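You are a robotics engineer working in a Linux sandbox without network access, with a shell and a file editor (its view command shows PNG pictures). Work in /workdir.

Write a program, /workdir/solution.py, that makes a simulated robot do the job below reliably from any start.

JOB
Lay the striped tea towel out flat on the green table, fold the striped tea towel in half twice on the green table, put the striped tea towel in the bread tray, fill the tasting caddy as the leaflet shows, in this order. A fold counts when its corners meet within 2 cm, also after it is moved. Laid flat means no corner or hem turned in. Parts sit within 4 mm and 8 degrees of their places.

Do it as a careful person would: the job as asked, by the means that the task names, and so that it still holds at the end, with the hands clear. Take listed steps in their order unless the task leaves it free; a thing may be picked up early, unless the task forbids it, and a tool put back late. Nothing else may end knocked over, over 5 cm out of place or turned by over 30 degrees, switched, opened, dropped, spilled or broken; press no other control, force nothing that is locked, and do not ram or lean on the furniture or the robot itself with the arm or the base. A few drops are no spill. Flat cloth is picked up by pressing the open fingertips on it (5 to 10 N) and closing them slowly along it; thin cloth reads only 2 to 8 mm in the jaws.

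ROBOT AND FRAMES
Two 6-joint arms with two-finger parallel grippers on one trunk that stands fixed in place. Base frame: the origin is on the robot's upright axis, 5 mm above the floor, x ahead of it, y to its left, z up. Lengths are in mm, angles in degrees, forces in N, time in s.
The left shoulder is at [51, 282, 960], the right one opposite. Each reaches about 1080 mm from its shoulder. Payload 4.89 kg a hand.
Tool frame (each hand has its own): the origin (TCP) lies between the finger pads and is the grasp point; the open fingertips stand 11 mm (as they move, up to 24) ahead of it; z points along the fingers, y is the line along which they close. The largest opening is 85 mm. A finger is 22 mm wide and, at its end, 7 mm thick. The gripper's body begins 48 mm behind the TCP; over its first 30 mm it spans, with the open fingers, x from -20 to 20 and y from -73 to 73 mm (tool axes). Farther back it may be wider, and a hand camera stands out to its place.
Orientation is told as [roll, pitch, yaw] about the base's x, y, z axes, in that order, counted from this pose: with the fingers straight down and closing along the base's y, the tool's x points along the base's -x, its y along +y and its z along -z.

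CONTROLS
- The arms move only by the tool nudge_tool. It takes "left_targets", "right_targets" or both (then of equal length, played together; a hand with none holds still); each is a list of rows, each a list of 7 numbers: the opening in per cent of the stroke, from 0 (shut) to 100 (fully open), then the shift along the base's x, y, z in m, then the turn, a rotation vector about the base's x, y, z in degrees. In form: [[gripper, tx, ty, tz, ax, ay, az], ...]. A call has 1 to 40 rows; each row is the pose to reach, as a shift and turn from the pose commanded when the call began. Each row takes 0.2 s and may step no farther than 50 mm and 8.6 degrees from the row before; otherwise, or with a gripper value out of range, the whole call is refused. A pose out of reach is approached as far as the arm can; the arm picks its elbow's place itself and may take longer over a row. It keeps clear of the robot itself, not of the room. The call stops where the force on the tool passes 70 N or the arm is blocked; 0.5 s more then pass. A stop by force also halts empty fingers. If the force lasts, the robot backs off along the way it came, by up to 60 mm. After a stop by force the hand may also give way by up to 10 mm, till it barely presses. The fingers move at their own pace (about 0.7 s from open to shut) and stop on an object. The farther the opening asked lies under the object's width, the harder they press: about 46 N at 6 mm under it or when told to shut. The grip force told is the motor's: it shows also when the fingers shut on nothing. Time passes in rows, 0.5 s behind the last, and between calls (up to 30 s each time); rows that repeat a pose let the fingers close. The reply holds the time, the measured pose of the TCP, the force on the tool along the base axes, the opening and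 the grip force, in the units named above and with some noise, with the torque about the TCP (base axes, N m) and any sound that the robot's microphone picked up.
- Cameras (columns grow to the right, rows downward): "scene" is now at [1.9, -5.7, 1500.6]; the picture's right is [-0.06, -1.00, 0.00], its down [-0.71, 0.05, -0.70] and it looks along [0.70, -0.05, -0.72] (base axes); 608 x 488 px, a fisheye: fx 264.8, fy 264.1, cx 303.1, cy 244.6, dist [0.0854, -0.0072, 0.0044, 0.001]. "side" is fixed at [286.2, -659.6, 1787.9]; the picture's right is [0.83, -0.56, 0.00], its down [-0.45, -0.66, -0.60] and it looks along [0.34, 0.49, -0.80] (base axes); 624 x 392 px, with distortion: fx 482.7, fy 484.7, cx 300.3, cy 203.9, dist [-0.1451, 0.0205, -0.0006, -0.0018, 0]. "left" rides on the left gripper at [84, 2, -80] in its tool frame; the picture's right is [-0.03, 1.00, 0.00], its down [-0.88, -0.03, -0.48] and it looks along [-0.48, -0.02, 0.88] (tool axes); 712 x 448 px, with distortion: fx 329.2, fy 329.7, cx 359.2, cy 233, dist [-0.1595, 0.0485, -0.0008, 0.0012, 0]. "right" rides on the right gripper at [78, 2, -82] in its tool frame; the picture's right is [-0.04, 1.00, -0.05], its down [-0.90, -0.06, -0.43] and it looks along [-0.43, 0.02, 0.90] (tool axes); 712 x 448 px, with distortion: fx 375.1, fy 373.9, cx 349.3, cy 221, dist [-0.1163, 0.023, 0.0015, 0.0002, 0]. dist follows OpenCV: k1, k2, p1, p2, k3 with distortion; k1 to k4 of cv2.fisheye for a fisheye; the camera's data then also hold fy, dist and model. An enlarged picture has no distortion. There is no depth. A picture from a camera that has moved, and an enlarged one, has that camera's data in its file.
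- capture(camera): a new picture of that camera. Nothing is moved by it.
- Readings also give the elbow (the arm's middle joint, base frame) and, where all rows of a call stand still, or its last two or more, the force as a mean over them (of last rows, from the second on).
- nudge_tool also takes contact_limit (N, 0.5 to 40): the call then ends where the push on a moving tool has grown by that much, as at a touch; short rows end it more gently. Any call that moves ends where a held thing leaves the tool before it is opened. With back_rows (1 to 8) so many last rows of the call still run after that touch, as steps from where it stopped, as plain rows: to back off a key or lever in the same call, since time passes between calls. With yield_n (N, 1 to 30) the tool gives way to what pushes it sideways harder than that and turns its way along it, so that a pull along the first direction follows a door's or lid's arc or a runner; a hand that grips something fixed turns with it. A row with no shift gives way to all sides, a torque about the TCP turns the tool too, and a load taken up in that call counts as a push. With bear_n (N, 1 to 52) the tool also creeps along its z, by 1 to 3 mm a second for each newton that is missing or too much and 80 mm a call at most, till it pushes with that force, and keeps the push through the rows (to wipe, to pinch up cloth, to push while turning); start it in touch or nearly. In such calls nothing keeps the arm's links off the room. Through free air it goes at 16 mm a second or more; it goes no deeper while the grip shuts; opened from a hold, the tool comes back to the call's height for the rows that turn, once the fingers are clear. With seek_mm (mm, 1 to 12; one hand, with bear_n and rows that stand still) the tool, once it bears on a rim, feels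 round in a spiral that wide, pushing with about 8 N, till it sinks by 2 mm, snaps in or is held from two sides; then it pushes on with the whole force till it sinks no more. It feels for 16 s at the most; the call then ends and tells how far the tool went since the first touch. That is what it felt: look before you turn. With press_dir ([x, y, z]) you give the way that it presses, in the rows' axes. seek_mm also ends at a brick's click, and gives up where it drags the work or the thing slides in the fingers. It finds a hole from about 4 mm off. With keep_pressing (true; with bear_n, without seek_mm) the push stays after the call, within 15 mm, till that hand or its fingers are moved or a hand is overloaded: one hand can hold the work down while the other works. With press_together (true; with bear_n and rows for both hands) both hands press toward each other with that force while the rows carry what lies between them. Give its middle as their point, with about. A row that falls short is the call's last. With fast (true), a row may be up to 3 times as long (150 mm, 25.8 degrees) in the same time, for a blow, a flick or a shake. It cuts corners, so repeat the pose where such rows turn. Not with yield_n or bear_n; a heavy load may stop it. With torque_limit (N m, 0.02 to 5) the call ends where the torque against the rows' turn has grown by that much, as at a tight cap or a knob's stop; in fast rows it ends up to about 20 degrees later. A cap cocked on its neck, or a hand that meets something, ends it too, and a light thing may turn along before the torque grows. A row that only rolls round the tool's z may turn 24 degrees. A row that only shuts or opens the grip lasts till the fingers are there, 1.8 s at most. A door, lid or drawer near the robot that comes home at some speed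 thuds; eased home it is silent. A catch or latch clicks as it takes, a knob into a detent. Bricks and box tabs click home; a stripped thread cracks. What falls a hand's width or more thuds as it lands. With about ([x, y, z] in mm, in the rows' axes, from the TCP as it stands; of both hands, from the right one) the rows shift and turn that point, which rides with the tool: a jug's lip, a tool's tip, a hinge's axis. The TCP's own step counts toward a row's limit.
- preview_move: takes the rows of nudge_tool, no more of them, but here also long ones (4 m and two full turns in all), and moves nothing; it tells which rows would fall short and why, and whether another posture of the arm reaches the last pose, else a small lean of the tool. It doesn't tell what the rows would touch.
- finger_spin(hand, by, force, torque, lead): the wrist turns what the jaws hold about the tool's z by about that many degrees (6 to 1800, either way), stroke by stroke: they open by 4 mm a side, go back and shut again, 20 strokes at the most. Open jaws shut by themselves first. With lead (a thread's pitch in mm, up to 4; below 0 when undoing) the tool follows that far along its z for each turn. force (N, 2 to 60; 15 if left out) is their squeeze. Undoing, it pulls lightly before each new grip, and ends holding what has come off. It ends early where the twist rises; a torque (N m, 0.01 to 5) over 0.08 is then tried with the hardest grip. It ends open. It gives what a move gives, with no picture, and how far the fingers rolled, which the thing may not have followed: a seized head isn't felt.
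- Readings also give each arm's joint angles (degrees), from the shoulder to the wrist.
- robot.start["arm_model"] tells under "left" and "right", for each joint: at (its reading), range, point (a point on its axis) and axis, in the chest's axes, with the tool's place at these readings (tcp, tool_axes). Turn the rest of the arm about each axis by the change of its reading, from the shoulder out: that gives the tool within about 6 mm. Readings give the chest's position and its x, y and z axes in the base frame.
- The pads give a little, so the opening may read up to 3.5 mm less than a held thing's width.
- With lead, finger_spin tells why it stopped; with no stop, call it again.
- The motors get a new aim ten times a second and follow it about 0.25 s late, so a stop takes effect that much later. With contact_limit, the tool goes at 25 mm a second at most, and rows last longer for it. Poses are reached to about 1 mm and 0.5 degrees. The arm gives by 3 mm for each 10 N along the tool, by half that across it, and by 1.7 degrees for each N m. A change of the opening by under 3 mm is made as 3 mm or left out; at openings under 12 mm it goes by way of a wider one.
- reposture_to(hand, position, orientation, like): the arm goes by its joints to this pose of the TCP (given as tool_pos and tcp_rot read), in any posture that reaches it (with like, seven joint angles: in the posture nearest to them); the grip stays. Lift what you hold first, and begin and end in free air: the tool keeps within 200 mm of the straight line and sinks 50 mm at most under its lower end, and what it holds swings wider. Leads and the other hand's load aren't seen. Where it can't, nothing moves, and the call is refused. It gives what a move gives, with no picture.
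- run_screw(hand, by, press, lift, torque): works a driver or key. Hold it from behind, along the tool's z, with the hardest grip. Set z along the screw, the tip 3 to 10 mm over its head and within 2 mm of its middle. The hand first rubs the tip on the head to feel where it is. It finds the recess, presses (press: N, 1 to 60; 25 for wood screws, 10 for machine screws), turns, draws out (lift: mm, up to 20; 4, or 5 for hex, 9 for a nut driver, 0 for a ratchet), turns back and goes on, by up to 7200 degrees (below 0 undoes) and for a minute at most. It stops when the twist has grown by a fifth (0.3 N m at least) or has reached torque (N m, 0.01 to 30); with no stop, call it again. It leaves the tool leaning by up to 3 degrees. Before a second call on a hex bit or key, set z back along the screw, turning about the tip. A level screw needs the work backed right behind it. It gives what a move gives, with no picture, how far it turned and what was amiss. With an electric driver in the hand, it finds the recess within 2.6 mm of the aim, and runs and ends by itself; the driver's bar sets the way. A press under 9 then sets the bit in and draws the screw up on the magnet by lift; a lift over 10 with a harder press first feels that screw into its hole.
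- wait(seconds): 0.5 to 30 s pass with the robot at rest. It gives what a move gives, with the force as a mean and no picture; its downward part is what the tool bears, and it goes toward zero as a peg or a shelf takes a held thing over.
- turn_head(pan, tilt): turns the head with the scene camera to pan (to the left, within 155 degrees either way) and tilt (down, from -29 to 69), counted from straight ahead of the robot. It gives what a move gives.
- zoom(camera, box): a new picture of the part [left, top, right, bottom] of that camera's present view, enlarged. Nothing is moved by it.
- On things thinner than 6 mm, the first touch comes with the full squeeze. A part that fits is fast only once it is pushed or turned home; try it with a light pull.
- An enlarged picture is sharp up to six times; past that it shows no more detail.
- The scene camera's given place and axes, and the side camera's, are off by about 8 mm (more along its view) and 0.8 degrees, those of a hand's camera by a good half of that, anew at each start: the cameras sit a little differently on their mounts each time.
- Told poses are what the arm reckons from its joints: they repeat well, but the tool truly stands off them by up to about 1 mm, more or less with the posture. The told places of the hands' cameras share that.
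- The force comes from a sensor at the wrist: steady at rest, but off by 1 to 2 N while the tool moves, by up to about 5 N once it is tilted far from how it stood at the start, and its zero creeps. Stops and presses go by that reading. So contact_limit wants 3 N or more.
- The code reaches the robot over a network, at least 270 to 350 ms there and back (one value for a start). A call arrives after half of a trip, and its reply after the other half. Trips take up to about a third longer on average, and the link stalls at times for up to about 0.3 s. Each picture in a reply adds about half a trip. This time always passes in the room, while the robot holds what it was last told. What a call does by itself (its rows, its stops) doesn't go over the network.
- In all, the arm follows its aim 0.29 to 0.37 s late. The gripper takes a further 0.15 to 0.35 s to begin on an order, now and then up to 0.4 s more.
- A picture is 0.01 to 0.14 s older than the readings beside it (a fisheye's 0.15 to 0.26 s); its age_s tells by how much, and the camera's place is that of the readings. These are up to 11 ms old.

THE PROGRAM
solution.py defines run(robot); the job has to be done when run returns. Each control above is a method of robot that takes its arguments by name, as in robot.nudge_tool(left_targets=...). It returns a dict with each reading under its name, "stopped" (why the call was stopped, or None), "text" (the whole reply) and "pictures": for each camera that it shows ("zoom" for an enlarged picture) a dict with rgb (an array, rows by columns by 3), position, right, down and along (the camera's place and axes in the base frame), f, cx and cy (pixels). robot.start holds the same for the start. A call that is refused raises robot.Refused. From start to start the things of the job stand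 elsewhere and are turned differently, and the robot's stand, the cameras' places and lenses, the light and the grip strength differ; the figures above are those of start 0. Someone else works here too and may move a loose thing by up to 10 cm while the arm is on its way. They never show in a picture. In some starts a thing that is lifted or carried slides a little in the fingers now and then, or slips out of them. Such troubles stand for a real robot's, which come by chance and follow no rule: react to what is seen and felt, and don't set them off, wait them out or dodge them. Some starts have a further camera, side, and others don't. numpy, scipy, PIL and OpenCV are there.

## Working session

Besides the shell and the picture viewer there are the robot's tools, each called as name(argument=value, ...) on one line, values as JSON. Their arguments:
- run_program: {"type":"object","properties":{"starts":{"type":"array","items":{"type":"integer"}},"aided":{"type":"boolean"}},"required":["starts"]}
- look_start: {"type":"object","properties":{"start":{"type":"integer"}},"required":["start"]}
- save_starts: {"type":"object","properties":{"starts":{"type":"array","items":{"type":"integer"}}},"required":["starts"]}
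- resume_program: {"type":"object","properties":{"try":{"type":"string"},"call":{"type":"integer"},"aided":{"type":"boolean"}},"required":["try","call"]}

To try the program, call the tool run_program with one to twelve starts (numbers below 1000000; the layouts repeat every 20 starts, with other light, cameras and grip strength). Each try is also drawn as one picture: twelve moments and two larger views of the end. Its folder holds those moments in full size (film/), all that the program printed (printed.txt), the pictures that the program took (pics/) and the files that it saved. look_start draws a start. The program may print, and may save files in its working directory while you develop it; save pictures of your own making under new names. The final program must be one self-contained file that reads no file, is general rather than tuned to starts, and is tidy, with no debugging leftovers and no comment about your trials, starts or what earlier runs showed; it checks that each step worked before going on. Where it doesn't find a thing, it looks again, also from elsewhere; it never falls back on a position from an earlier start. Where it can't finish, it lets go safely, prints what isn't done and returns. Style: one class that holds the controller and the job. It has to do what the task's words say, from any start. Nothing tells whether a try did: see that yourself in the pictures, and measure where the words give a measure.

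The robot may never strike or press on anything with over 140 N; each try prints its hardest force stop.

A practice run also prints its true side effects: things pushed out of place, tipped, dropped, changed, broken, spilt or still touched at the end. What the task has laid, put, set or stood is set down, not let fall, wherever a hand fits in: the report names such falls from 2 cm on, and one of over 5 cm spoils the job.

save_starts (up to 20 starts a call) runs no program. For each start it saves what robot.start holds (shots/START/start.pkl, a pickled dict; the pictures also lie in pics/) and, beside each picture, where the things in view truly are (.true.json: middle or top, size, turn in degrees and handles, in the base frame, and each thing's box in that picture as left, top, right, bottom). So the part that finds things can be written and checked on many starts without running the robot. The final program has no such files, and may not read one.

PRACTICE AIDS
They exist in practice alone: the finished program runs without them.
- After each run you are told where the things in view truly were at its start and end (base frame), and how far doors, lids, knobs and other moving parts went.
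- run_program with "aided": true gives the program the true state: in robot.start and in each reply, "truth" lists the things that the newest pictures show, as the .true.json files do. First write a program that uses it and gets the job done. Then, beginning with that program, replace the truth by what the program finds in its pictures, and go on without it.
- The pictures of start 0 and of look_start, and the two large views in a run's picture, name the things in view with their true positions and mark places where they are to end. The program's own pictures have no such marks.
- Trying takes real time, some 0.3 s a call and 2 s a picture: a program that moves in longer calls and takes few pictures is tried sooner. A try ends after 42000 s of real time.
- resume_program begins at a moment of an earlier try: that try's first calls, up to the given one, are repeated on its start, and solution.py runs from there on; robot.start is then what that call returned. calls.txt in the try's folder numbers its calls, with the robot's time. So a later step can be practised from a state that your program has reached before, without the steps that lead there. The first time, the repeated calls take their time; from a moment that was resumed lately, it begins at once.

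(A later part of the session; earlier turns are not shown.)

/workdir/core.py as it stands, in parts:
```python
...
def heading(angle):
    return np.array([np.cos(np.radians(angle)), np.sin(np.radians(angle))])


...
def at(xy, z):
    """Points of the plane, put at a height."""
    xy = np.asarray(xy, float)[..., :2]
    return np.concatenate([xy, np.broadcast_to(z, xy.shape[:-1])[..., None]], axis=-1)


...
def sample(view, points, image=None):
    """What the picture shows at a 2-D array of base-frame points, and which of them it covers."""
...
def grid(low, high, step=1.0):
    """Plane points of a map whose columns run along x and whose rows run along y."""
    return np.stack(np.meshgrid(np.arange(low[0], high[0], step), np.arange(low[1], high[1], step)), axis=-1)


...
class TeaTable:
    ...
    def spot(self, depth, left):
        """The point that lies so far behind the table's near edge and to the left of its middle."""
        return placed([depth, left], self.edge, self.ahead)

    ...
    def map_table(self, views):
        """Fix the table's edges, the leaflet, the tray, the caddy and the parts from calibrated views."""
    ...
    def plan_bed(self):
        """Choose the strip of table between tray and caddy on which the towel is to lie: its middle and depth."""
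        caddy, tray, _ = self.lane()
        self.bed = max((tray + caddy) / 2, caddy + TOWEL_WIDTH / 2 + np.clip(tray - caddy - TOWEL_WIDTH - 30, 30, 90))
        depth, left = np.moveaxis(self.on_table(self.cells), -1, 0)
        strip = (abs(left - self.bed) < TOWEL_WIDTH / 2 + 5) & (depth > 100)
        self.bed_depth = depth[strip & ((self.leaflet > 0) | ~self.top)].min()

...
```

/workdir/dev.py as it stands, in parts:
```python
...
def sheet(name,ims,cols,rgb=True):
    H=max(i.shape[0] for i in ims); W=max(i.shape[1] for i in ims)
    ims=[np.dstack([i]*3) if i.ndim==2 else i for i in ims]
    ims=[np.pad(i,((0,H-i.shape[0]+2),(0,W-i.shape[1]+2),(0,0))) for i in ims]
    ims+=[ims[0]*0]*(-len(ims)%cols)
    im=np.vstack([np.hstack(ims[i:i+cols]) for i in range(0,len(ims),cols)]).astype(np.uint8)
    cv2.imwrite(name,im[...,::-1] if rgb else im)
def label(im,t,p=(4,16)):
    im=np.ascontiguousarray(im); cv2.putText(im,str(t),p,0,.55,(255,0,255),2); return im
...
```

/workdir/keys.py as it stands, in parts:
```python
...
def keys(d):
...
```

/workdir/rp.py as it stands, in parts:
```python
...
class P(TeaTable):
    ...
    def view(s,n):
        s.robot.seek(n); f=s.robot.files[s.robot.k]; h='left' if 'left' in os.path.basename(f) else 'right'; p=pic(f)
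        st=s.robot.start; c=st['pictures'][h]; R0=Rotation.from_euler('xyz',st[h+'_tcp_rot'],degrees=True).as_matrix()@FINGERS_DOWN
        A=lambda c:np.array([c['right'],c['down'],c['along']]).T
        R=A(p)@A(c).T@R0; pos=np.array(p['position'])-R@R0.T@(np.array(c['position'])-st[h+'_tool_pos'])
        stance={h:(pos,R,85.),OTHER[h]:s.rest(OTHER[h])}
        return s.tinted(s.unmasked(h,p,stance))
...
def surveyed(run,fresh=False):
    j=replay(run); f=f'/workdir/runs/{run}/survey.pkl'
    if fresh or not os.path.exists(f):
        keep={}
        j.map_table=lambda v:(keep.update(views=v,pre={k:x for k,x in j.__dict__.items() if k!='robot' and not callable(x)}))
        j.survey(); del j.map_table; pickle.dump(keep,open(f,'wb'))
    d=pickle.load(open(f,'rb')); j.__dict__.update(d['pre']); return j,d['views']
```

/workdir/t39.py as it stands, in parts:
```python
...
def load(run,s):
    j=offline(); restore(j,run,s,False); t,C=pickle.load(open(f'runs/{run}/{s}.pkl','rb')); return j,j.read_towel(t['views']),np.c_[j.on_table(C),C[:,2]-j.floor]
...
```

```bash
cd /workdir && cat src/r_towel.py
```

```text
    # ------------------------------------------------------------ making room

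    def lane(self):
        """How far to the left the caddy ends, and the tray begins and ends."""
        left = self.on_table(self.cells)[..., 1]
        return left[self.under_caddy()].max(), left[self.covers(*self.tray)].min(), left[self.covers(*self.tray)].max()

    def plan_bed(self):
        """Choose the strip of table between tray and caddy on which the towel is to lie: its middle and depth."""
        caddy, tray, _ = self.lane()
        self.bed = max((tray + caddy) / 2, caddy + TOWEL_WIDTH / 2 + np.clip(tray - caddy - TOWEL_WIDTH - 30, 30, 90))
        depth, left = np.moveaxis(self.on_table(self.cells), -1, 0)
        strip = (abs(left - self.bed) < TOWEL_WIDTH / 2 + 5) & (depth > 100)
        self.bed_depth = depth[strip & ((self.leaflet > 0) | ~self.top)].min()

    def shift_tray(self):
        """Where the bed is too narrow, draw the tray a little to the left by its rim; tell whether that was done."""
        caddy, tray, end = self.lane()
        shift = min(TOWEL_WIDTH + 80 - (tray - caddy), self.breadth / 2 + 5 - end, self.tray_leeway)
        if shift < 10:
            return False
        middle, angle, *sides = self.tray
        way, axes = heading(self.ahead + 90), attitude(self.ahead)
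        rim = middle + way / np.max(2 * abs(placed(way, 0.0, -angle)) / sides)
        self.swing("left", self.fingertips(rim - 55 * way, 130, axes, 0.0), settle=1)
        if not self.things_moved([self.look("left")]):
            self.tray_leeway -= shift
            if self.move({"left": [self.fingertips(rim - 55 * way, height, axes, 0.0) for height in (45, 16)]}):
                self.move({"left": [self.fingertips(rim + (shift - back) * way, 16, axes, 0.0) for back in (24, 24, 34)]},
                          speed=50)
        return True

    def clear_bed(self, towel):
        """Set aside the parts that stand where the towel is to be spread; tell whether there were any."""
        heap = np.zeros(self.top.shape)
        heap[self.cell_of(cloth_points(towel, 12))] = 45
        depth, left = np.moveaxis(self.on_table(self.cells), -1, 0)
        usable = (shrink(self.top, 36 / CELL) & (left < self.bed)
                  & (np.linalg.norm(self.cells - self.arm["right"]["base"][:2], axis=-1) < 900))
        moved = False
        if self.stand_up(heap):
            return True
        for part in sorted(self.parts, key=lambda p: abs(self.on_table(p["place"])[1] - self.bed)):
            aside = abs(left - self.bed) - TOWEL_WIDTH / 2 - (95 if part["kind"] == "pot" else 70)
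            room = self.room_map(np.maximum(self.relief(self.others(part)), heap))[0]
            merit = np.where(usable & (room > 34), np.minimum(room, 48) - 0.01 * room + np.minimum(aside, 15), -1e3)
            goal = np.unravel_index((merit + 0.02 * np.minimum(depth, 110)).argmax(), merit.shape)
            now = aside[self.cell_of(part["place"])]
            if now < 0 and merit[goal] > -500 and aside[goal] > now + 14:
                moved = True
                if not self.carry_part(part, self.cells[goal], extra=heap):
                    break
        return moved

    def make_room(self):
        """Move aside what leaves the towel too little room, and look at the things again after that."""
        for _ in range(6):
            self.plan_bed()
            if not (self.shift_tray() or self.clear_bed(self.read_towel(self.bed_views()))):
                return
            self.see_things()

    # ------------------------------------------------------------ seeing the towel

    def bed_views(self, depth=210.0):
        """Look down on the bed from both its sides."""
        middle = self.spot(depth, self.bed)
        self.travel({hand: (*self.vantage(hand, middle, self.ahead - SIDE[hand] * 90, 390, 0, 26)[:2], 14.0)
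                     for hand in HANDS}, settle=2)
        return [self.look(hand) for hand in HANDS]

    def read_towel(self, views):
        """The towel as 1 mm maps of its cloth, its stripes and their parallax, and the tips of its outline."""
        low = self.spot(240, self.bed) - 330
        points = grid(low, low + 659.5)
        bare, covered = self.bare_cells(views, points, NAP)
        free = (self.top & ~grow(self.relief(self.parts) > 0, 1))[self.cell_of(points)]
        images, seen = zip(*(sample(view, at(points, self.floor + NAP)) for view in views))
        reds = [is_red(shades(image) - view["table"]) for image, view in zip(images, views)]
        red = np.average(reds, axis=0, weights=np.array(seen) + 1e-3)
        pieces = blobs(grow(shrink(covered & ~bare & free, 3), 3), 3000)
        mask = max(pieces, key=lambda piece: red[piece].sum(), default=red < 0)
        mask = ndimage.binary_fill_holes(mask | stripe_hull(mask, red > 0.6, self.on_table(points)[..., 0]))
        red = (red * mask).astype(np.float32)
        return {"low": low, "mask": mask, "red": red, "parallax": (reds[0] ^ reds[-1]) & mask, "views": views,
                "tips": read_tips(mask, red, low) if pieces else []}

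    def see_towel(self, depth=210.0):
        """Look at the towel with both hands, and make room again if things have been moved."""
        views = self.bed_views(depth)
        if self.things_moved(views):
            self.see_things()
            self.make_room()
            views = self.bed_views(depth)
        for elsewhere in (100.0, 320.0, None):
            towel = self.read_towel(views)
            if towel["red"].sum() > 1000:
                return towel
            if elsewhere is None:
                raise Trouble("the towel was not found")
            views = self.bed_views(elsewhere)

    def corners_of(self, towel):
        """The corners of the towel's outline: near left, near right, far right, far left."""
        corners = towel["low"] + quadrangle(towel["mask"])
        return np.array(sorted(corners, key=lambda p: (bearing(p - corners.mean(axis=0)) - self.ahead - 90) % 360))

    def spread_corners(self, towel):
        """The spread towel's corners; those that droop over the table's edge are put where they would lie flat."""
        corners = self.corners_of(towel)
        lengths, widths = side_lengths(corners)
        length = max(*lengths, TOWEL_SHAPE * widths.mean())
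        corners[:2] = [far + length * unit(near - far) if self.on_table(near)[0] < 2 else near
                       for near, far in zip(corners, corners[[3, 2]])]
        return corners

    # ------------------------------------------------------------ laying the towel flat

    def abreast(self, hand, depth, height, span, lean=(0.0, 0.0)):
        """The hold of one of two hands that are side by side over the bed; they lean ahead and toward each other."""
        return np.array([*self.spot(depth, self.bed + SIDE[hand] * span / 2), height, self.ahead + self.facing[hand],
                         *placed([lean[0], -SIDE[hand] * lean[1]], 0.0, self.ahead)])

    def draw(self, *stages, **options):
        """Lead the hands that hold the cloth through stages, as abreast takes them; tell whether they kept it."""
        hands = self.holders()
        if hands:
            self.lead({hand: [self.abreast(hand, *stage) for stage in stages] for hand in hands}, **options)
        return bool(hands) and self.holders() == hands

    def lift_abreast(self, keeper):
        """Lift the towel and bring the hands side by side; the one that kept its hold turns along with the cloth."""
        self.facing[keeper] = SIDE[keeper] * 100
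        tracks = {hand: [raised(self.hold(hand), max(120 - self.hold(hand)[2], 0))] for hand in HANDS}
        middle, line = (tracks["left"][0] + tracks["right"][0])[:2] / 2, (tracks["left"][0] - tracks["right"][0])[:2]
        for share, hand in itertools.product(np.linspace(0.25, 1, 4), HANDS):
            span = min(np.linalg.norm(line), WIDEST) - 25
            hold = tracks[hand][0] + share * (self.abreast(hand, 70, HIGH, span, (0, 40)) - tracks[hand][0])
            hold[:2] = (middle + share * (self.spot(70, self.bed) - middle)
                        + SIDE[hand] * span / 2 * heading(bearing(line) + share * wrap(self.ahead + 90 - bearing(line))))
            tracks[hand].append(hold)
        self.lead(tracks, speed=180, settle=2)

    def stretch(self):
        """Draw the hands apart until the cloth is taut, though not along a whole diagonal; tell their distance."""
        if len(self.holders()) < 2 or not self.draw((70, HIGH, WIDEST, (0, 40)), speed=15, contact_limit=3.5):
            return 0.0
        self.debug("taut", dist(*(self.hold(hand)[:2] for hand in HANDS)) - 8, [self.gap(hand) for hand in HANDS])
        return dist(*(self.hold(hand)[:2] for hand in HANDS)) - 8

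    def pull_over_edge(self, span, depth, height):
        """Let the towel hang before the table and draw it on over the edge, which smooths it, up to a depth."""
        return (self.draw(*[(*stage, span, (0, 40)) for stage in ((70, HIGH), (-70, HIGH - 30), (-60, 150))], speed=160)
                and self.draw((30, 110, min(span, 370), (0, 35)), (depth - 30, 70, min(span, 330), (0, 30)),
                              (depth, height, min(span, 300), (0, 25)), speed=120))

    def trail(self, hand):
        """Let the towel hang from one hand and lower it away from the robot, so that its lowest corner trails."""
        hold, self.facing[hand] = self.hold(hand), -SIDE[hand] * 90
        self.retire(OTHER[hand])
        self.lead({hand: [np.r_[self.spot(77, self.on_table(hold)[1]), raised(hold, 200)[2:]]]}, speed=150)
        return (self.draw((100, 520, 0), (20, 520, -70), speed=160, settle=4) and self.debug("hang") is None
                and self.draw((340, 170, 240, (0, 25)), speed=120))

    def lay_out(self, left, right):
        """Take the near hem by its faces, turn the towel over and draw it on over the table's edge.

        The edge scrapes open the corners that are turned under.
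        """
        along, width = unit(left - right), dist(left, right)
        self.rub({hand: [corner - 65 * across(along) - SIDE[hand] * 45 * along,
                         self.spot(65 - OVERHANG + 2, self.bed + SIDE[hand] * (width / 2 - 45))]
                  for hand, corner in zip(HANDS, (left, right))})
        self.debug("over")
        span = max(width - 80, 190)
        up, down = ([(depth, height, span, (lean, 0)) for depth, height, lean in stages] for stages in (
            [(60, 70, 45), (130, 290, 25), (70, HIGH, 0)],
            [(-70, HIGH - 30, 0), (-50, 90, 0), (40, 45, -16), (290, 35, -35), (300, 8, -35)]))
        if not self.take_overhang({hand: self.bed + SIDE[hand] * span / 2 for hand in HANDS}):
            self.let_go(HANDS)
        elif self.draw(*up, speed=130, settle=3) and self.debug("hang") is None and self.draw(*down, speed=130, settle=1):
            self.let_go(HANDS, 22.0)
        self.put_down()

    def haul_in(self, towel):
        """Draw the towel by its far end onto the table if it hangs over the edge; tell how it lies then."""
        depth, left = self.on_table(cloth_points(towel)).T
        far = np.percentile(depth, 99)
        shift = min(min(self.bed_depth - 6, TOWEL_LENGTH + 20) - far, 140)
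        row = left[abs(depth - far + 70) < 10]
        if depth.min() > 3 or shift < 12 or len(row) < 20 * 170:
            return towel
        self.rub({hand: [self.spot(far - 70 + way, row.mean() + SIDE[hand] * 72) for way in (0, shift)] for hand in HANDS})
        return self.see_towel()

    def near_hem(self, towel):
        """The left and the right corner of a short hem that lies open toward the robot, or None."""
        depth = self.on_table(grid(towel["low"], towel["low"] + 659.5))[..., 0]
        end = towel["mask"] & (depth < depth[towel["mask"]].min(initial=999) + 150)
        if end.sum() < 20000:
            return None
        left, right = self.corners_of({**towel, "mask": blobs(end)[0]})[:2]
        along, inward = unit(right - left), across(unit(right - left))
        outside, inside = (along_line(towel, "mask", left + way * inward, right + way * inward)[1].mean()
                           for way in (-14, 14))
        red = along_line(towel, "red", left + 30 * inward - 8 * along, right + 30 * inward + 8 * along)[1]
        stripes = ndimage.label(ndimage.uniform_filter1d(red, 5) > 0.3)[1]
        self.debug("hem?", dist(left, right), inward @ heading(self.ahead), outside, inside, stripes)
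        is_open = (0.8 < dist(left, right) / TOWEL_WIDTH < 1.15 and inward @ heading(self.ahead) > 0.8
                   and outside < 0.08 and inside > 0.75 and 5 <= stripes <= 7)
        return (left, right) if is_open else None

    def tip_slide(self, hand, tip, overhang):
        """The slide that brings a tip over the table's edge, and where along that; None if the hand has no room."""
        spot = tip["point"] + (overhang + 19) * heading(tip["inward"])
        spin = np.clip(wrap(self.ahead - tip["inward"]), -50, 50)
        left = np.clip(self.on_table(spot)[1], self.bed - 110, self.bed + 110)
        goal = self.spot(-overhang, left) + (overhang + 19) * heading(tip["inward"] + spin)
        other, room = self.balls(OTHER[hand], *self.aim[OTHER[hand]], 0.0), self.room_map(self.relief(self.parts))
        for lean in (0, 8, 16, 24, 32):
            start = np.array([*spot, 0, self.ahead - SIDE[hand] * 90 - spin, *lean * heading(self.outward(hand, spot))])
            poses = [self.waypoint(start + [0, 0, up, turned, 0, 0], 24.0) for up in (2, 130) for turned in (0, spin)]
            if (self.slack(hand, *poses[0][:2]) > 8 and self.clearance(room, self.balls(hand, *poses[0])) > 2
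                    and (not self.holders() or min(ball_gap(self.balls(hand, *pose), other) for pose in poses) > 12)):
                return (start, goal, spin, 24.0), left
        return None

    def take_tip(self, choices):
        """Grip, at the table's edge, the first tip of some (hand, tip) that its hand can get at; tell that hand.

        The hand's camera is put on the side of the short hem, so that the wrist can follow that hem later.
        """
        for hand, tip in choices:
            plan = self.tip_slide(hand, tip, TIP_OVERHANGS[self.misses % len(TIP_OVERHANGS)])
            if plan:
                if not self.holders():
                    self.retire(OTHER[hand])
                facing = np.copysign(90, wrap(tip["inward"] - tip["short"]))
                taken = self.slide(hand, *plan[0]) and self.take_overhang({hand: plan[1]}, facing)
                self.misses = 0 if taken else self.misses + 1
                return hand if taken else None
        return None

    def fetch_corner(self, hand, beside):
        """Let the free hand try for the clearest corner, by choice the one beside the held one.

        Tell whether there is a need for that: there is none where a whole hem lies open.
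        """
        held = self.hold(OTHER[hand])[:2]

        def merit(tip):
            if not beside:
                return tip["likeness"] - self.on_table(tip["point"])[0] / 250
            return (tip["likeness"] + 0.2 * unit(held - tip["point"]) @ heading(tip["short"])
                    - min(abs(dist(held, tip["point"]) - 245), 90) / 600)

        for _ in TIP_OVERHANGS:
            over = self.vantage(hand, self.spot(110, self.bed + SIDE[hand] * 30), self.ahead, 390, 0, 10)
            self.travel({hand: (*over[:2], 24.0)}, settle=2)
            towel = self.read_towel([self.look(hand)])
            if self.near_hem(towel):
                return False
            tips = [tip for tip in sorted(towel["tips"], key=merit, reverse=True)
                    if (held - tip["point"]) @ heading(self.ahead) > 100 and abs(wrap(tip["inward"] - self.ahead)) < 75]
            misses = self.misses
            if not self.holders() or self.take_tip([(hand, tip) for tip in tips]) or self.misses == misses:
                break
        return True

    def put_down(self):
        """Lower whatever cloth is held onto the bed and let it go."""
        holds = {hand: self.hold(hand) for hand in self.holders()}
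        if any(hold[2] > 100 or self.on_table(hold)[0] < 0 for hold in holds.values()):
            for hand in set(HANDS) - set(holds):
                self.retire(hand)
            span = min(dist(*(self.hold(hand)[:2] for hand in HANDS)), 200) * (len(holds) - 1)
            self.draw((80, HIGH, span), (300, 20, span), speed=150)
        elif any(hold[2] > 25 for hold in holds.values()):
            self.lead({hand: [raised(hold, 15 - hold[2])] for hand, hold in holds.items()}, speed=100)
        if holds:
            self.let_go(holds)

    def unfurl(self, towel):
        """Work from any tip to the corners of a short hem, and lay the towel down with the other one in front.

        Hung from one hand, the towel's lowest point is a corner. Spread between two hands, further
        corners hang free. The hand with the fewer layers in it keeps its hold.
        """
        tips = sorted(towel["tips"], key=lambda tip: abs(wrap(tip["inward"] - self.ahead)) / 150 - tip["likeness"])
        misses, drawn_on = self.misses, False
        keeper = self.take_tip([(HANDS[int(self.on_table(tip["point"])[1] < self.bed)], tip) for tip in tips])
        if not keeper and self.misses == misses:
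            self.slide_towel(cloth_points(towel).mean(axis=0), self.ahead, self.spot(170, self.bed), 30)
        for _ in range(7):
            if not (keeper and self.has_cloth(keeper) and (drawn_on or self.trail(keeper))
                    and self.fetch_corner(OTHER[keeper], drawn_on) and (drawn_on or len(self.holders()) == 2)):
                break
            drawn_on = len(self.holders()) == 2
            if drawn_on:
                self.lift_abreast(keeper)
                span = self.stretch()
                wide = span > TOWEL_WIDTH + 15
                depth, height = (300, 60) if wide else (min(self.bed_depth - 35, TOWEL_LENGTH - 10), 15)
                if not span or not self.pull_over_edge(span, depth, height):
                    break
                if self.gap(OTHER[keeper]) < self.gap(keeper) + 0.6:
                    keeper = OTHER[keeper]
                if wide:
                    self.lead({OTHER[keeper]: [self.abreast(OTHER[keeper], 320, 20, 160, (0, 25))]}, speed=100)
                self.let_go([OTHER[keeper]])
        self.put_down()

    def square(self, towel):
        """Centre the spread towel on the bed and tug it along its shorter diagonal until it is smooth and square."""
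        for attempt in range(4):
            corners = self.spread_corners(towel)
            off, middle, length = skew(corners), corners.mean(axis=0), side_lengths(corners)[0].max()
            if attempt and abs(off) < 0.8 and self.on_table(corners)[:, 0].max() < self.bed_depth - 3:
                break
            goal = self.spot(min(length / 2 + 20, self.bed_depth - length / 2 - 12), self.bed)
            spin = wrap(self.ahead - bearing(corners[2:].mean(axis=0) - middle) + off / 2)
            ends = corners[[3, 1] if off < 0 else [0, 2]] - middle
            stretch = min((5 if attempt else 12) + 4 * abs(off), 32)
            self.rub({hand: [middle + end - 70 * unit(end),
                             *(placed(end + (way - 70) * unit(end), goal, spin) for way in (0, stretch / 2))]
                      for hand, end in zip(HANDS, ends)})
            towel = self.see_towel()
        return towel

    def is_spread(self, towel, leeway):
        """Whether the towel lies lengthways, smooth and with all of its size."""
        lengths, widths = side_lengths(self.corners_of(towel))
        bump = cv2.blur(towel["parallax"].astype(np.float32), (15, 95)).max()
        self.debug("spread?", lengths, widths, skew(self.corners_of(towel)), bump, leeway)
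        return (min(lengths) > (1 - 0.07 * leeway) * TOWEL_LENGTH and min(widths) > (1 - 0.08 * leeway) * TOWEL_WIDTH
                and abs(sum(lengths) / sum(widths) - TOWEL_SHAPE) < 0.075 * leeway and bump < 0.45 * leeway)

    def curl(self, towel, corner, hem, side):
        """How high the long hem stands next to a corner, by its shift between the two hands' views."""
        strip = grid((-30, 0), (30, 40)) @ [-hem, side] + corner
        free = (self.top & ~grow(self.relief(self.parts) > 0, 1))[self.cell_of(strip)]
        reaches, valid = [], True
        for view in towel["views"]:
            bare, covered = self.bare_cells([view], strip, NAP)
            reaches.append(np.argmin(free & covered & ~bare, axis=1))
            valid = valid & (reaches[-1] > 5) & bare[np.arange(len(bare)), reaches[-1]]
        return np.percentile(np.ptp(reaches, axis=0)[valid], 88) if valid.sum() > 3 else 0.0

    def corner_fault(self, towel, corner, hem, side):
        """How far a corner is cut off by a flap or curled up, as 1 where that begins to matter.

        The far right corner has to lie flattest: it ends on top of the folded towel, with no weight on it.
        """
        missing = np.linalg.norm(cloth_points(towel) - corner, axis=1).min()
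        angle = min((tip["angle"] for tip in towel["tips"] if dist(tip["point"], corner) < 40), default=180)
        on_top = (hem + side) @ heading(self.ahead + 135) > 1
        self.debug("corner", missing, angle, self.curl(towel, corner, hem, side))
        return max((missing + 0.4 * (angle - 95)) / 20, self.curl(towel, corner, hem, side) / (11.5 if on_top else 18.5))

    def open_corners(self, towel, corners):
        """Stroke those of some (corner, hem, side) outward that do not lie flat; tell how the towel lies then."""
        faulty = [corner for corner in corners if self.corner_fault(towel, *corner) > 1]
        for corner in faulty:
            self.sweep(*corner)
        return self.see_towel() if faulty else towel

    def tug_side(self, towel):
        """Draw the pleats out of a long hem that is shorter than the other; tell how the towel lies then."""
        corners = self.spread_corners(towel)
        lengths = side_lengths(corners)[0]
        if np.ptp(lengths) < 9:
            return towel
        ends = [with_hems(corners)[k] for k in ((3, 0), (1, 2))[lengths.argmin()]]
        self.rub({hand: [corner + 35 * hem + (55 - way) * side for way in (0, min(np.ptp(lengths) / 2 + 3, 14))]
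                  for hand, (corner, hem, side) in zip(HANDS, ends)})
        return self.see_towel()

    def lay_flat(self, folded):
        """Spread the towel on the bed and tell how it lies. Curled corners lie flattest with the curl downward."""
        turns, vain = 0, 2 * folded
        for _ in range(20):
            towel = self.draw_clear(self.haul_in(self.see_towel()))
            if self.is_spread(towel, 1.6):
                squared = self.square(towel)
                towel = self.tug_side(self.open_corners(squared, with_hems(self.corners_of(squared))))
                if towel is not squared:
                    towel = self.square(towel)
                leeway, vain = 1 + 0.1 * max(turns - 2, 0), 0
                faults = [self.corner_fault(towel, *corner) for corner in with_hems(self.corners_of(towel))]
                whole = turns > 0 or towel["mask"].sum() > 0.96 * TOWEL_LENGTH ** 2 / TOWEL_SHAPE
                hems_down = borders(towel, *self.corners_of(towel)[:2]).min() > -6.5 * max(turns, 1)
                if whole and hems_down and self.is_spread(towel, leeway) and max(faults) < leeway:
                    return towel
                turns += 1
            elif self.near_hem(towel):
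                left, right = self.near_hem(towel)
                corners = np.array([left, right, right + across(right - left), left + across(right - left)])
                towel = self.open_corners(towel, with_hems(corners)[:2])
            hem = self.near_hem(towel)
            if hem and vain < 2:
                self.lay_out(*hem)
                vain += 1
            else:
                self.unfurl(towel)
                vain = 0
        raise Trouble("the towel does not lie flat")

    def debug(self, *a):
        pass

    def draw_clear(self, towel):
        """Slide the spread towel to the bed's middle if it touches the caddy or a part; tell how it lies then."""
        points = cloth_points(towel)
        things = grow((self.relief(self.parts, tray=False) > 0) & (self.leaflet == 0), 3)
        if not things[self.cell_of(points)].any() or not self.near_hem(towel):
            return towel
        depth, left = self.on_table(points.mean(axis=0))
        self.slide_towel(self.spot(depth, left + 70), self.ahead, self.spot(depth, max(self.bed, left + 20) + 70), 0)
        return self.see_towel()
```

```bash
cd /workdir && cat > t106.py <<'E'
import sys,glob,numpy as np,itertools
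# stage-wise true offsets, in the cloth's own frame
for d in sorted(sum((glob.glob('runs/'+a+'*') for a in sys.argv[1:]),[])):
    seq=[];C=None
    for l in open(d+'/log.txt'):
        if ' TRUE ' in l: C=np.array(eval(l.split('TRUE')[1].split('open')[0]),float)
        if l.startswith('>> halve'): seq=[]
        if l.startswith('TC top'): seq.append(('t',C))
        if l.startswith('DBG down'): seq.append(('|',None))
        if l.startswith('DBG tray'): seq.append(('T',C))
    s=d[5:].replace('_start',':')
    for k,C in seq:
        if C is None: s+=' ||'; continue
        D=lambda a,b,n=3:round(np.linalg.norm((C[a]-C[b])[:n]))
        s+=f" {k}[{D(0,3):2d} {D(1,2):2d}"+(f" m{max(D(*p) for p in itertools.combinations(range(4),2)):2d} z{np.ptp(C[:,2]):2.0f}]" if D(0,1)<100 else ']')
    print(s)
E
python3 t106.py 055 058 059 073
```

```text
055:55 t[ 1  6] t[ 1  5] t[ 3  6] t[ 4  6] || t[ 5  3 m15 z14] t[ 5  3 m14 z13] t[ 5 16 m22 z20] T[ 5  4 m 9 z 8]
055:56 t[10 14] t[10 13] t[10 10] t[11 10] t[11 10] t[11 10] t[12 10] t[11 10] || t[ 4  4 m13 z13] t[ 4  4 m12 z12] t[ 5  4 m15 z15] t[ 5  6 m16 z16] T[ 4  3 m11 z10]
055:57 t[16 43] t[15 44] t[16 42] t[16 42] t[16 42] t[15 42] || t[16 35 m44 z16] t[16 33 m43 z17] t[16 37 m48 z34] t[18 36 m49 z40] t[18 37 m49 z40] t[17 38 m49 z41] t[17 38 m50 z42] T[19 35 m43 z13]
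055:58 t[151 201 m271 z48] t[151 201 m271 z48] t[151 201 m271 z48] t[321 110]
055:59 t[102 221 m233 z24] t[102 221 m233 z24] t[102 221 m233 z24] t[102 221 m233 z24] t[102 221 m233 z24] t[102 221 m233 z24] t[311 327] t[323 305] t[338 351] t[413 336] t[413 330] t[332 337] t[416 364] t[416 350]
055:60 t[ 3  9] t[ 3  9] t[ 2 11] || t[ 3  5 m17 z12] t[ 2  6 m16 z12] t[ 8  6 m23 z22] T[ 3  9 m16 z10]
058:61 t[11  9] t[ 9 10] t[10 10] || t[12  6 m16 z13] t[11  6 m15 z13] t[12  6 m20 z18] T[ 9  6 m16 z15] t[29 64 m113 z20]
058:62 t[ 6  9] t[ 9 10] t[11  8] || t[12  9 m19 z14] t[11  8 m18 z13] t[11  9 m19 z15] T[12  6 m19 z14] t[ 9 14 m71 z 7]
058:63 t[ 6  6] t[ 6  4] t[ 5  4] || t[ 5  9 m16 z 7] t[ 5  9 m16 z 7] t[ 5 10 m18 z12] T[ 3  8 m14 z 7]
058:64 t[ 7 18] t[ 7 19] t[ 6 24] || t[ 2 20 m27 z20] t[ 2 15 m25 z13] t[ 2 17 m25 z16] T[ 4 15 m26 z14]
058:65 t[ 2  4] t[ 2  5] t[ 2  5] || t[ 2  1 m18 z 4] t[ 3  2 m19 z 4] t[ 3  2 m18 z 8] T[ 4  3 m22 z 5]
058:66 t[14  5] t[13  5] t[13  4] || t[10  5 m13 z 8] t[10  6 m13 z 8] t[12  5 m15 z10] T[ 8  6 m10 z 8]
058:67 t[ 9 30] t[ 9 30] t[11 31] || t[ 4 27 m33 z15] t[ 4 27 m34 z15] t[ 4 29 m36 z22] T[ 2 26 m34 z16]
058:68 t[ 5 20] t[ 5 20] t[ 4 19] || t[10  3 m14 z 6] t[10  4 m14 z 6] t[11 25 m29 z25] T[10  5 m14 z 8]
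058:69 t[85 115] t[85 115] t[85 115]
058:70 t[ 4  6] t[ 4  5] t[ 4 13] || t[ 4  8 m21 z13] t[ 4  9 m21 z14] t[ 7  9 m25 z17] T[ 2 11 m20 z13]
059:71 t[ 4  2] t[ 4  2] t[ 3  2] || t[ 3  6 m 9 z 5] t[ 2  6 m 9 z 5] t[ 3  6 m 9 z 5] T[ 4  6 m 8 z 5]
059:72 t[ 5 11] t[ 4 12] t[ 4 12] || t[ 3 10 m16 z15] t[ 4 10 m13 z12] t[ 3  9 m13 z11] T[ 4 11 m14 z11]
059:73 t[ 5  7] t[ 5  6] t[ 8  6] || t[ 3  5 m 8 z 7] t[ 3  5 m 8 z 5] t[ 2 18 m20 z14] T[ 4  4 m 7 z 6]
059:74 t[ 4  9] t[ 4 10] t[ 5 12] || t[ 5  6 m17 z15] t[ 4  6 m15 z14] t[ 5  6 m21 z18] T[ 3  4 m14 z14]
059:75 t[ 6  4] t[ 7  3] t[ 9  3] || t[ 4  4 m12 z12] t[ 4  3 m 8 z 7] t[ 4  5 m10 z10] T[ 4  4 m 9 z 8]
059:76 t[ 5  3] t[ 3  3] t[ 4  3] || t[ 6  2 m10 z 7] t[ 6  2 m10 z 7] t[ 6  3 m11 z 9] T[ 5  1 m 9 z 7]
059:77 t[ 6  4] t[ 5  4] t[ 5  4] || t[ 6  5 m12 z10] t[ 6  5 m12 z10] t[ 5  4 m11 z10] T[ 5  4 m13 z11]
059:78 t[ 4  7] t[ 4  8] t[ 4  7] || t[ 5  7 m17 z12] t[ 8  6 m18 z14] t[ 8  7 m24 z18] T[ 3  6 m14 z 8]
059:79 t[ 8  8] t[ 8  8] t[ 8 12] || t[ 6 19 m23 z22] t[ 6 20 m23 z22] t[ 6 23 m26 z25] T[ 5 21 m24 z23]
059:80 t[ 4  9] t[ 4  9] t[ 4  9] || t[ 4  6 m12 z 8] t[ 3  5 m12 z 7] t[10  6 m19 z15] T[ 4  4 m11 z 8]
059:87 t[ 2  3] t[ 2  2] t[ 3  4] || t[ 3  4 m17 z17] t[ 3  3 m14 z14] t[ 2  4 m20 z18] T[ 4  3 m12 z12]
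059:89 t[ 2 16] t[ 2 16] t[ 2 16] || t[11  7 m15 z12] t[11  7 m16 z12] t[11 11 m20 z16] T[10  7 m14 z10]
073:103 t[ 4  6] t[ 4  7] t[ 4 11] || t[ 3 16 m19 z17] t[ 3 18 m21 z19] t[ 5 20 m26 z24] T[ 3 16 m22 z18]
073:104 t[ 6  6] t[ 7  6] t[ 7  6] || t[ 6  2 m 9 z 7] t[ 6  3 m10 z 8] t[ 5  3 m 9 z 6] T[ 5  2 m 9 z 8]
073:105 t[11 11] t[12 10] t[13 11] || t[ 7 10 m10 z 6] t[ 7  8 m 9 z 5] t[ 7 11 m11 z 6] T[ 4  9 m 9 z 6]
073:106 t[10  7] t[11  6] t[12  6] || t[ 6  7 m11 z 7] t[ 6  8 m11 z 5] t[ 5  9 m10 z 8] T[ 4  7 m12 z 5]
073:107 t[ 6 12] t[ 6 12] t[ 5 21] || t[ 5 15 m21 z17] t[ 5 14 m22 z18] t[ 8 19 m31 z27] T[ 4 17 m24 z19]
073:108 t[ 3  4] t[ 3  3] t[ 2  5] || t[ 3  9 m12 z 6] t[ 2 10 m12 z 7] t[ 3 10 m14 z11] T[ 3  9 m14 z 8]
073:109 t[ 2  5] t[ 2  5] t[ 2  6] || t[ 2  4 m 6 z 3] t[ 2  4 m 5 z 3] t[ 2  3 m 6 z 5] T[ 2  4 m 5 z 4]
073:110 t[ 6  6] t[ 6  5] t[ 5  5] || t[ 4  5 m13 z11] t[ 4  7 m14 z11] t[ 4  6 m13 z 9] T[ 4  7 m14 z12]
073:111 t[ 7  5] t[ 7  6] t[ 7  7] || t[ 6  4 m 9 z 5] t[ 7  4 m 9 z 5] t[ 9  4 m11 z 9] T[ 7  4 m 9 z 5]
073:112 t[12  5] t[11  7] t[11  7] || t[ 9  3 m15 z10] t[ 8  4 m14 z 9] t[ 9  4 m15 z11] T[ 8  5 m14 z11]
073:58 t[55 33 m140 z13] t[55 33 m140 z13] t[382 370] t[390 371] t[206 168] t[214 175] t[217 140] t[217 140] t[208 173] t[208 154] t[209 153] t[388 367] t[388 369] t[387 370] t[273 182] t[269 188] t[268 189] t[269 190] t[267 190] t[267 190] t[237 45]
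073:99 t[ 9  5] t[ 9  4] t[ 8  5] || t[ 4 13 m18 z11] t[ 4 14 m18 z13] t[ 9 17 m26 z18] T[ 5 17 m22 z15]
```

```bash
cd /workdir && cat src/m_motion.py; ls runs/090_start168/pics | grep png | sort -n | awk -F_ '$1>280 && $1<380' | tr '\n' ' '
```

```text
class TeaTable:
    """The controller of both arms and the job."""

    def __init__(self, robot):
        self.robot = robot
        self.state = dict(robot.start)
        self.aim = {hand: self.pose(hand) for hand in HANDS}
        self.opening = {hand: min(self.gap(hand), 85.0) for hand in HANDS}
        self.arm = {hand: self.measure_arm(hand) for hand in HANDS}
        self.mount = {camera: np.zeros(6) for camera in (*HANDS, "scene")}
        self.cells = grid((400, -800), (1350, 850), CELL)
        self.top = np.ones(self.cells.shape[:2], bool)
        self.floor = 750.0
        self.scale = 1.0
        self.parts, self.fumbled = [], None
        self.edge = self.ahead = self.breadth = self.leaflet = self.verge = self.neighbours = None
        self.tray = self.caddy = self.bed = self.bed_depth = None
        self.tray_leeway = 38.0
        self.done = self.misses = 0
        self.facing = dict.fromkeys(HANDS, 0.0)

    # ------------------------------------------------------------ arms

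    def pose(self, hand):
        axes = Rotation.from_euler("xyz", self.state[hand + "_tcp_rot"], degrees=True).as_matrix()
        return np.array(self.state[hand + "_tool_pos"], float), axes @ FINGERS_DOWN

    def gap(self, hand):
        return float(self.state[hand + "_finger_gap"])

    def force(self, hand):
        return np.array(self.state[hand + "_wrist_force"], float)

    def measure_arm(self, hand):
        """The arm's link lengths and the place of its camera."""
        model = self.robot.start["arm_model"][hand]
        point, axis = np.array(model["point"]), np.array(model["axis"])
        upper, lower = (np.linalg.norm(np.cross(point[a] - point[b], axis[1])) for a, b in ((1, 3), (3, 4)))
        position, axes = self.pose(hand)
        camera = self.robot.start["pictures"][hand]
        return {"base": point[0] + self.state["chest position"], "upper": upper, "lower": lower,
                "offset": (point[5] - point[0]) @ axis[1],
                "wrist": abs((point[6] - point[5]) @ axis[5]),
                "tool": abs((point[5] - model["tcp"]) @ axis[6]),
                "camera": (np.array(camera["position"]) - 14 * np.array(camera["along"]) - position) @ axes}

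    def play(self, rows, **options):
        """Send rows of (position, axes, opening) for one or both hands; tell whether they ran to the end."""
        count = len(next(iter(rows.values())))
        for first in range(0, max(count - 1, 1), 39):
            batch = {hand: rows[hand][first:first + 40] for hand in rows}
            targets = {hand + "_targets": [[float(np.clip(opening / 0.85, 0, 100)),
                                            *((position - self.aim[hand][0]) / 1000).tolist(),
                                            *turn_between(self.aim[hand][1], axes).tolist()]
                                           for position, axes, opening in batch[hand]] for hand in batch}
            self.state.update(self.robot.nudge_tool(**targets, **options))
            short = False
            for hand in batch:
                position, axes, self.opening[hand] = batch[hand][-1]
                reached, reached_axes = self.pose(hand)
                off = max(dist(position, reached) / 2.5, np.linalg.norm(turn_between(axes, reached_axes)) / 1.5)
                short |= off > 2 and "bear_n" not in options
                share = 1.0 if off > 1 or self.state["stopped"] else 0.3
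                self.aim[hand] = (position + share * (reached - position),
                                  turn(share * turn_between(axes, reached_axes)) @ axes)
            if short or self.state["stopped"]:
                return False
        return True

    def move(self, paths, speed=220.0, settle=0, **options):
        """Lead hands together through equally many (position, axes, opening) waypoints; None keeps a value."""
        rows = {hand: [] for hand in paths}
        last = {hand: (*self.aim[hand], self.opening[hand]) for hand in paths}
        for waypoints in zip(*paths.values()):
            goal = {hand: tuple(old if new is None else new for old, new in zip(last[hand], waypoint))
                    for hand, waypoint in zip(paths, waypoints)}
            spin = {hand: turn_between(last[hand][1], goal[hand][1]) for hand in paths}
            count = int(max(max(dist(goal[hand][0], last[hand][0]) / (0.2 * speed),
                                np.linalg.norm(spin[hand]) / 7.5) for hand in paths)) + 1
            for hand in paths:
                shift = goal[hand][0] - last[hand][0]
                rows[hand] += [(last[hand][0] + shift * k / count, turn(spin[hand] * k / count) @ last[hand][1],
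                                goal[hand][2]) for k in range(1, count + 1)]
            last = goal
        return self.play({hand: rows[hand] + rows[hand][-1:] * settle for hand in rows}, **options)

    def wrist_joints(self, hand, position, axes):
        """The three wrist joints' places at a tool pose, from the tool inward."""
        arm = self.arm[hand]
        last = position - arm["tool"] * axes[:, 2]
        out = (last - arm["base"])[:2]
        swing = np.degrees(np.arcsin(np.clip(arm["offset"] / np.linalg.norm(out), -1, 1)))
        normal = at(across(heading(bearing(out) - swing)), 0.0)
        middle = last - arm["wrist"] * unit(np.cross(axes[:, 2], normal))
        return last, middle, middle - arm["offset"] * normal

    def slack(self, hand, position, axes):
        """How much farther the arm could stretch at a tool pose."""
        arm = self.arm[hand]
        return arm["upper"] + arm["lower"] - dist(self.wrist_joints(hand, position, axes)[2], arm["base"])

    def outward(self, hand, place):
        """The bearing of a place from the arm's base."""
        return bearing(place[:2] - self.arm[hand]["base"][:2])

    def balls(self, hand, position, axes, opening):
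        """Hand, wrist and the end of the forearm at a tool pose, as balls (x, y, z, radius)."""
        arm = self.arm[hand]
        tool = np.vstack([finger_balls(opening), [*arm["camera"], 27],
                          [(0, 0, -z, r) for z, r in ((75, 36), (115, 55), (160, 42), (200, 42), (248, 48))]])
        last, middle, first = self.wrist_joints(hand, position, axes)
        span = min(dist(first, arm["base"]), arm["upper"] + arm["lower"])
        inward = unit(arm["base"] - first)
        cosine = (span ** 2 + arm["lower"] ** 2 - arm["upper"] ** 2) / (2 * span * arm["lower"])
        forearm = cosine * inward + np.sqrt(max(1 - cosine ** 2, 0)) * unit(UP - inward[2] * inward)
        wrist = [(last + middle) / 2, middle, (middle + first) / 2, *(first + k * forearm for k in (0, 70, 140, 210))]
        return np.vstack([np.c_[position + tool[:, :3] @ axes.T, tool[:, 3]], np.c_[wrist, np.full(len(wrist), 50.0)]])

    def fingertips(self, place, height, axes, opening):
        """The waypoint that has the fingertips' lowest edge at this height over a place on the table."""
        overhang = 11 * abs(axes[2, 0]) + (opening / 2 + 7) * abs(axes[2, 1])
        return at(place, self.floor + height + overhang) - tip_reach(opening) * axes[:, 2], axes, opening

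    def travel(self, goals, height=130.0, **options):
        """Bring hands to waypoints by way of a height over the table, turning each wrist within its range."""
        paths = {}
        spins = {hand: self.wrist_yaw(hand, *goal[:2]) - self.wrist_yaw(hand, *self.aim[hand])
                 for hand, goal in goals.items()}
        shares = np.linspace(0, 1, 3 + int(max(map(abs, spins.values())) / 23))
        for hand, (position, axes, opening) in goals.items():
            start, start_axes = self.aim[hand]
            lifted, over = (at(p, max(p[2], self.floor + height)) for p in (start, position))
            tilt = turn_between(start_axes, turn(-spins[hand] * UP) @ axes)
            paths[hand] = []
            for share in shares:
                between = turn(share * spins[hand] * UP) @ turn(share * tilt) @ start_axes
                point = lifted + share * (over - lifted)
                while self.slack(hand, point, between) < 6:
                    point = point + 4 * unit(self.arm[hand]["base"] - point) * [1, 1, 0.2]
                paths[hand].append((point, between, opening if share else None))
            paths[hand].append((position, None, None))
        return self.move(paths, **options) and self.arrived(goals)

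    def arrived(self, goals):
        return all(dist(self.pose(hand)[0], goal[0]) < 4 for hand, goal in goals.items())

    def rest(self, hand):
        """A waypoint out of the way of the other arm and of the head's view."""
        return self.arm[hand]["base"] + [420, SIDE[hand] * 110, 110], attitude(), 85.0

    def retire(self, hand):
        if dist(self.aim[hand][0], self.rest(hand)[0]) > 20:
            self.travel({hand: self.rest(hand)})

    def look(self, camera, around=None):
        """A new view with the table's shade; with base-frame points given, one that is enlarged on them."""
        view = self.tinted(self.unmasked(camera, self.robot.capture(camera=camera)["pictures"][camera]))
        if around is None:
            return view
        pixels = np.clip(project(view, around), 0, view["rgb"].shape[1::-1])
        box = np.r_[np.floor(pixels.min(axis=0)), np.ceil(pixels.max(axis=0))].astype(int)
        if min(box[2:] - box[:2]) < 20:
            return view
        return self.tinted(self.unmasked(camera, self.robot.zoom(camera=camera, box=box.tolist())["pictures"]["zoom"]))

    def unmasked(self, camera, picture, stance=None):
        """The view of a picture, without the parts that the camera's own fingers and the other arm hide."""
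        view = make_view(picture, self.mount[camera])
        if camera in HANDS:
            stance = stance or self.stance()
            position, axes, opening = stance[camera]
            view["hidden"] = np.zeros(view["rgb"].shape[:2], np.uint8)
            half, tip = opening / 2, tip_reach(opening)
            finger = [(14, half - 3, tip + 3), (14, half + 12, tip + 3), (15, half - 3, tip - 40), (16, half + 24, tip - 40)]
            links = finger[2:] + [(22, 5, -50), (22, 76, -50), (20, half + 35, tip - 48)]
            bodies = [np.array([(a * x, side * y, z) for x, y, z in shape for a in (1, -1)]) @ axes.T + position
                      for shape, side in itertools.product((finger, links), (1, -1))]
            sphere = np.vstack([np.roll(at(ring(16), 0.0), k, axis=1) for k in range(3)])
            bodies += [ball[:3] + 1.15 * ball[3] * sphere for ball in self.balls(OTHER[camera], *stance[OTHER[camera]])]
            for pixels in (project(view, body) for body in bodies):
                if (pixels[:, 0] > -1e3).sum() > 2:
                    cv2.fillConvexPoly(view["hidden"], cv2.convexHull(pixels[pixels[:, 0] > -1e3].astype(np.int32)), 1)
        return view

    def wrist_yaw(self, hand, position, axes):
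        """The tool's yaw, counted without a jump over the range of the arm's last joint."""
        straight = self.straight(hand, position, axes)
        return straight + wrap(bearing([axes[1, 1] - axes[0, 0], -axes[1, 0] - axes[0, 1]]) - straight)

    def straight(self, hand, position, axes):
        """The yaw at which the arm's last joint is in the middle of its range."""
        return self.outward(hand, self.wrist_joints(hand, position, axes)[2])

    def stance(self):
        """Both hands' poses and openings."""
        return {hand: (*self.pose(hand), self.gap(hand)) for hand in HANDS}
282_left.png 283_right.png 290_left.png 291_right.png 293_left.png 303_left.png 304_right.png 310_left.png 311_right.png 319_left.png 320_right.png 327_left.png 332_left.png 333_right.png 340_left.png 341_right.png 348_left.png 349_right.png 359_right.png 362_right.png 368_left.png 371_right.png 373_right.png 375_right.png 379_right.png 
```

save_starts(starts=[161,162,163,164,165,166,167,168,169,170,171,177])

```text
shots/161: start.pkl, pics/000_scene.true.json, pics/000_right.true.json, pics/000_left.true.json, pics/000_side.true.json
shots/162: start.pkl, pics/000_scene.true.json, pics/000_right.true.json, pics/000_left.true.json, pics/000_side.true.json
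shots/163: start.pkl, pics/000_scene.true.json, pics/000_right.true.json, pics/000_left.true.json, pics/000_side.true.json
shots/164: start.pkl, pics/000_scene.true.json, pics/000_right.true.json, pics/000_left.true.json, pics/000_side.true.json
shots/165: start.pkl, pics/000_scene.true.json, pics/000_right.true.json, pics/000_left.true.json, pics/000_side.true.json
shots/166: start.pkl, pics/000_scene.true.json, pics/000_right.true.json, pics/000_left.true.json, pics/000_side.true.json
shots/167: start.pkl, pics/000_scene.true.json, pics/000_right.true.json, pics/000_left.true.json, pics/000_side.true.json
shots/168: start.pkl, pics/000_scene.true.json, pics/000_right.true.json, pics/000_left.true.json, pics/000_side.true.json
shots/169: start.pkl, pics/000_scene.true.json, pics/000_right.true.json, pics/000_left.true.json, pics/000_side.true.json
shots/170: start.pkl, pics/000_scene.true.json, pics/000_right.true.json, pics/000_left.true.json, pics/000_side.true.json
shots/171: start.pkl, pics/000_scene.true.json, pics/000_right.true.json, pics/000_left.true.json, pics/000_side.true.json
shots/177: start.pkl, pics/000_scene.true.json, pics/000_right.true.json, pics/000_left.true.json, pics/000_side.true.json
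```

```bash
cd /workdir && cat > t107.py <<'E'
from rp import *
from keys import keys
def stages(run):
    j,views=surveyed(run); 
    f=f'runs/{run}/mapped.pkl'
    if not os.path.exists(f):
        j.map_table(views); j.plan_bed(); pickle.dump({k:x for k,x in j.__dict__.items() if k!='robot' and not callable(x)},open(f,'wb'))
    j.__dict__.update(pickle.load(open(f,'rb'))); j.parts=[]
    j.tray=(j.tray[0]+30*heading(j.ahead+90),*j.tray[1:])
    ns=[int(os.path.basename(f).split('_')[0]) for f in keys('runs/'+run)]
    have={(int(os.path.basename(f).split('_')[0]),'left' in os.path.basename(f)) for f in j.robot.files}
    pairs=[n for n,l in sorted(have) if l and (n+1,False) in have and ns[0]<=n<ns[4]]
    return j,ns,pairs
if __name__=='__main__':
  ims=[]
  for run in sys.argv[1:]:
    j,ns,pairs=stages(run)
    for cam in(0,1):
      row=[]
      for n in pairs:
        v=j.view(n+cam)
        P=j.spot(0,j.bed)+grid((-190,-440),(190,40),1.)[...,::-1]*[-1,-1]@np.array([heading(j.ahead),heading(j.ahead+90)])
        row.append(label(sample(v,at(P,j.floor+2))[0],f'{run[-3:]} {n+cam}'))
      ims+=(row+[row[0]*0]*7)[:5] if 0 else [row[k] for k in (0,1,3,4,5)]
  sheet('v/a.png',ims,5)
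E
python3 t107.py 090_start167 090_start168
```

```text
(no output)
```

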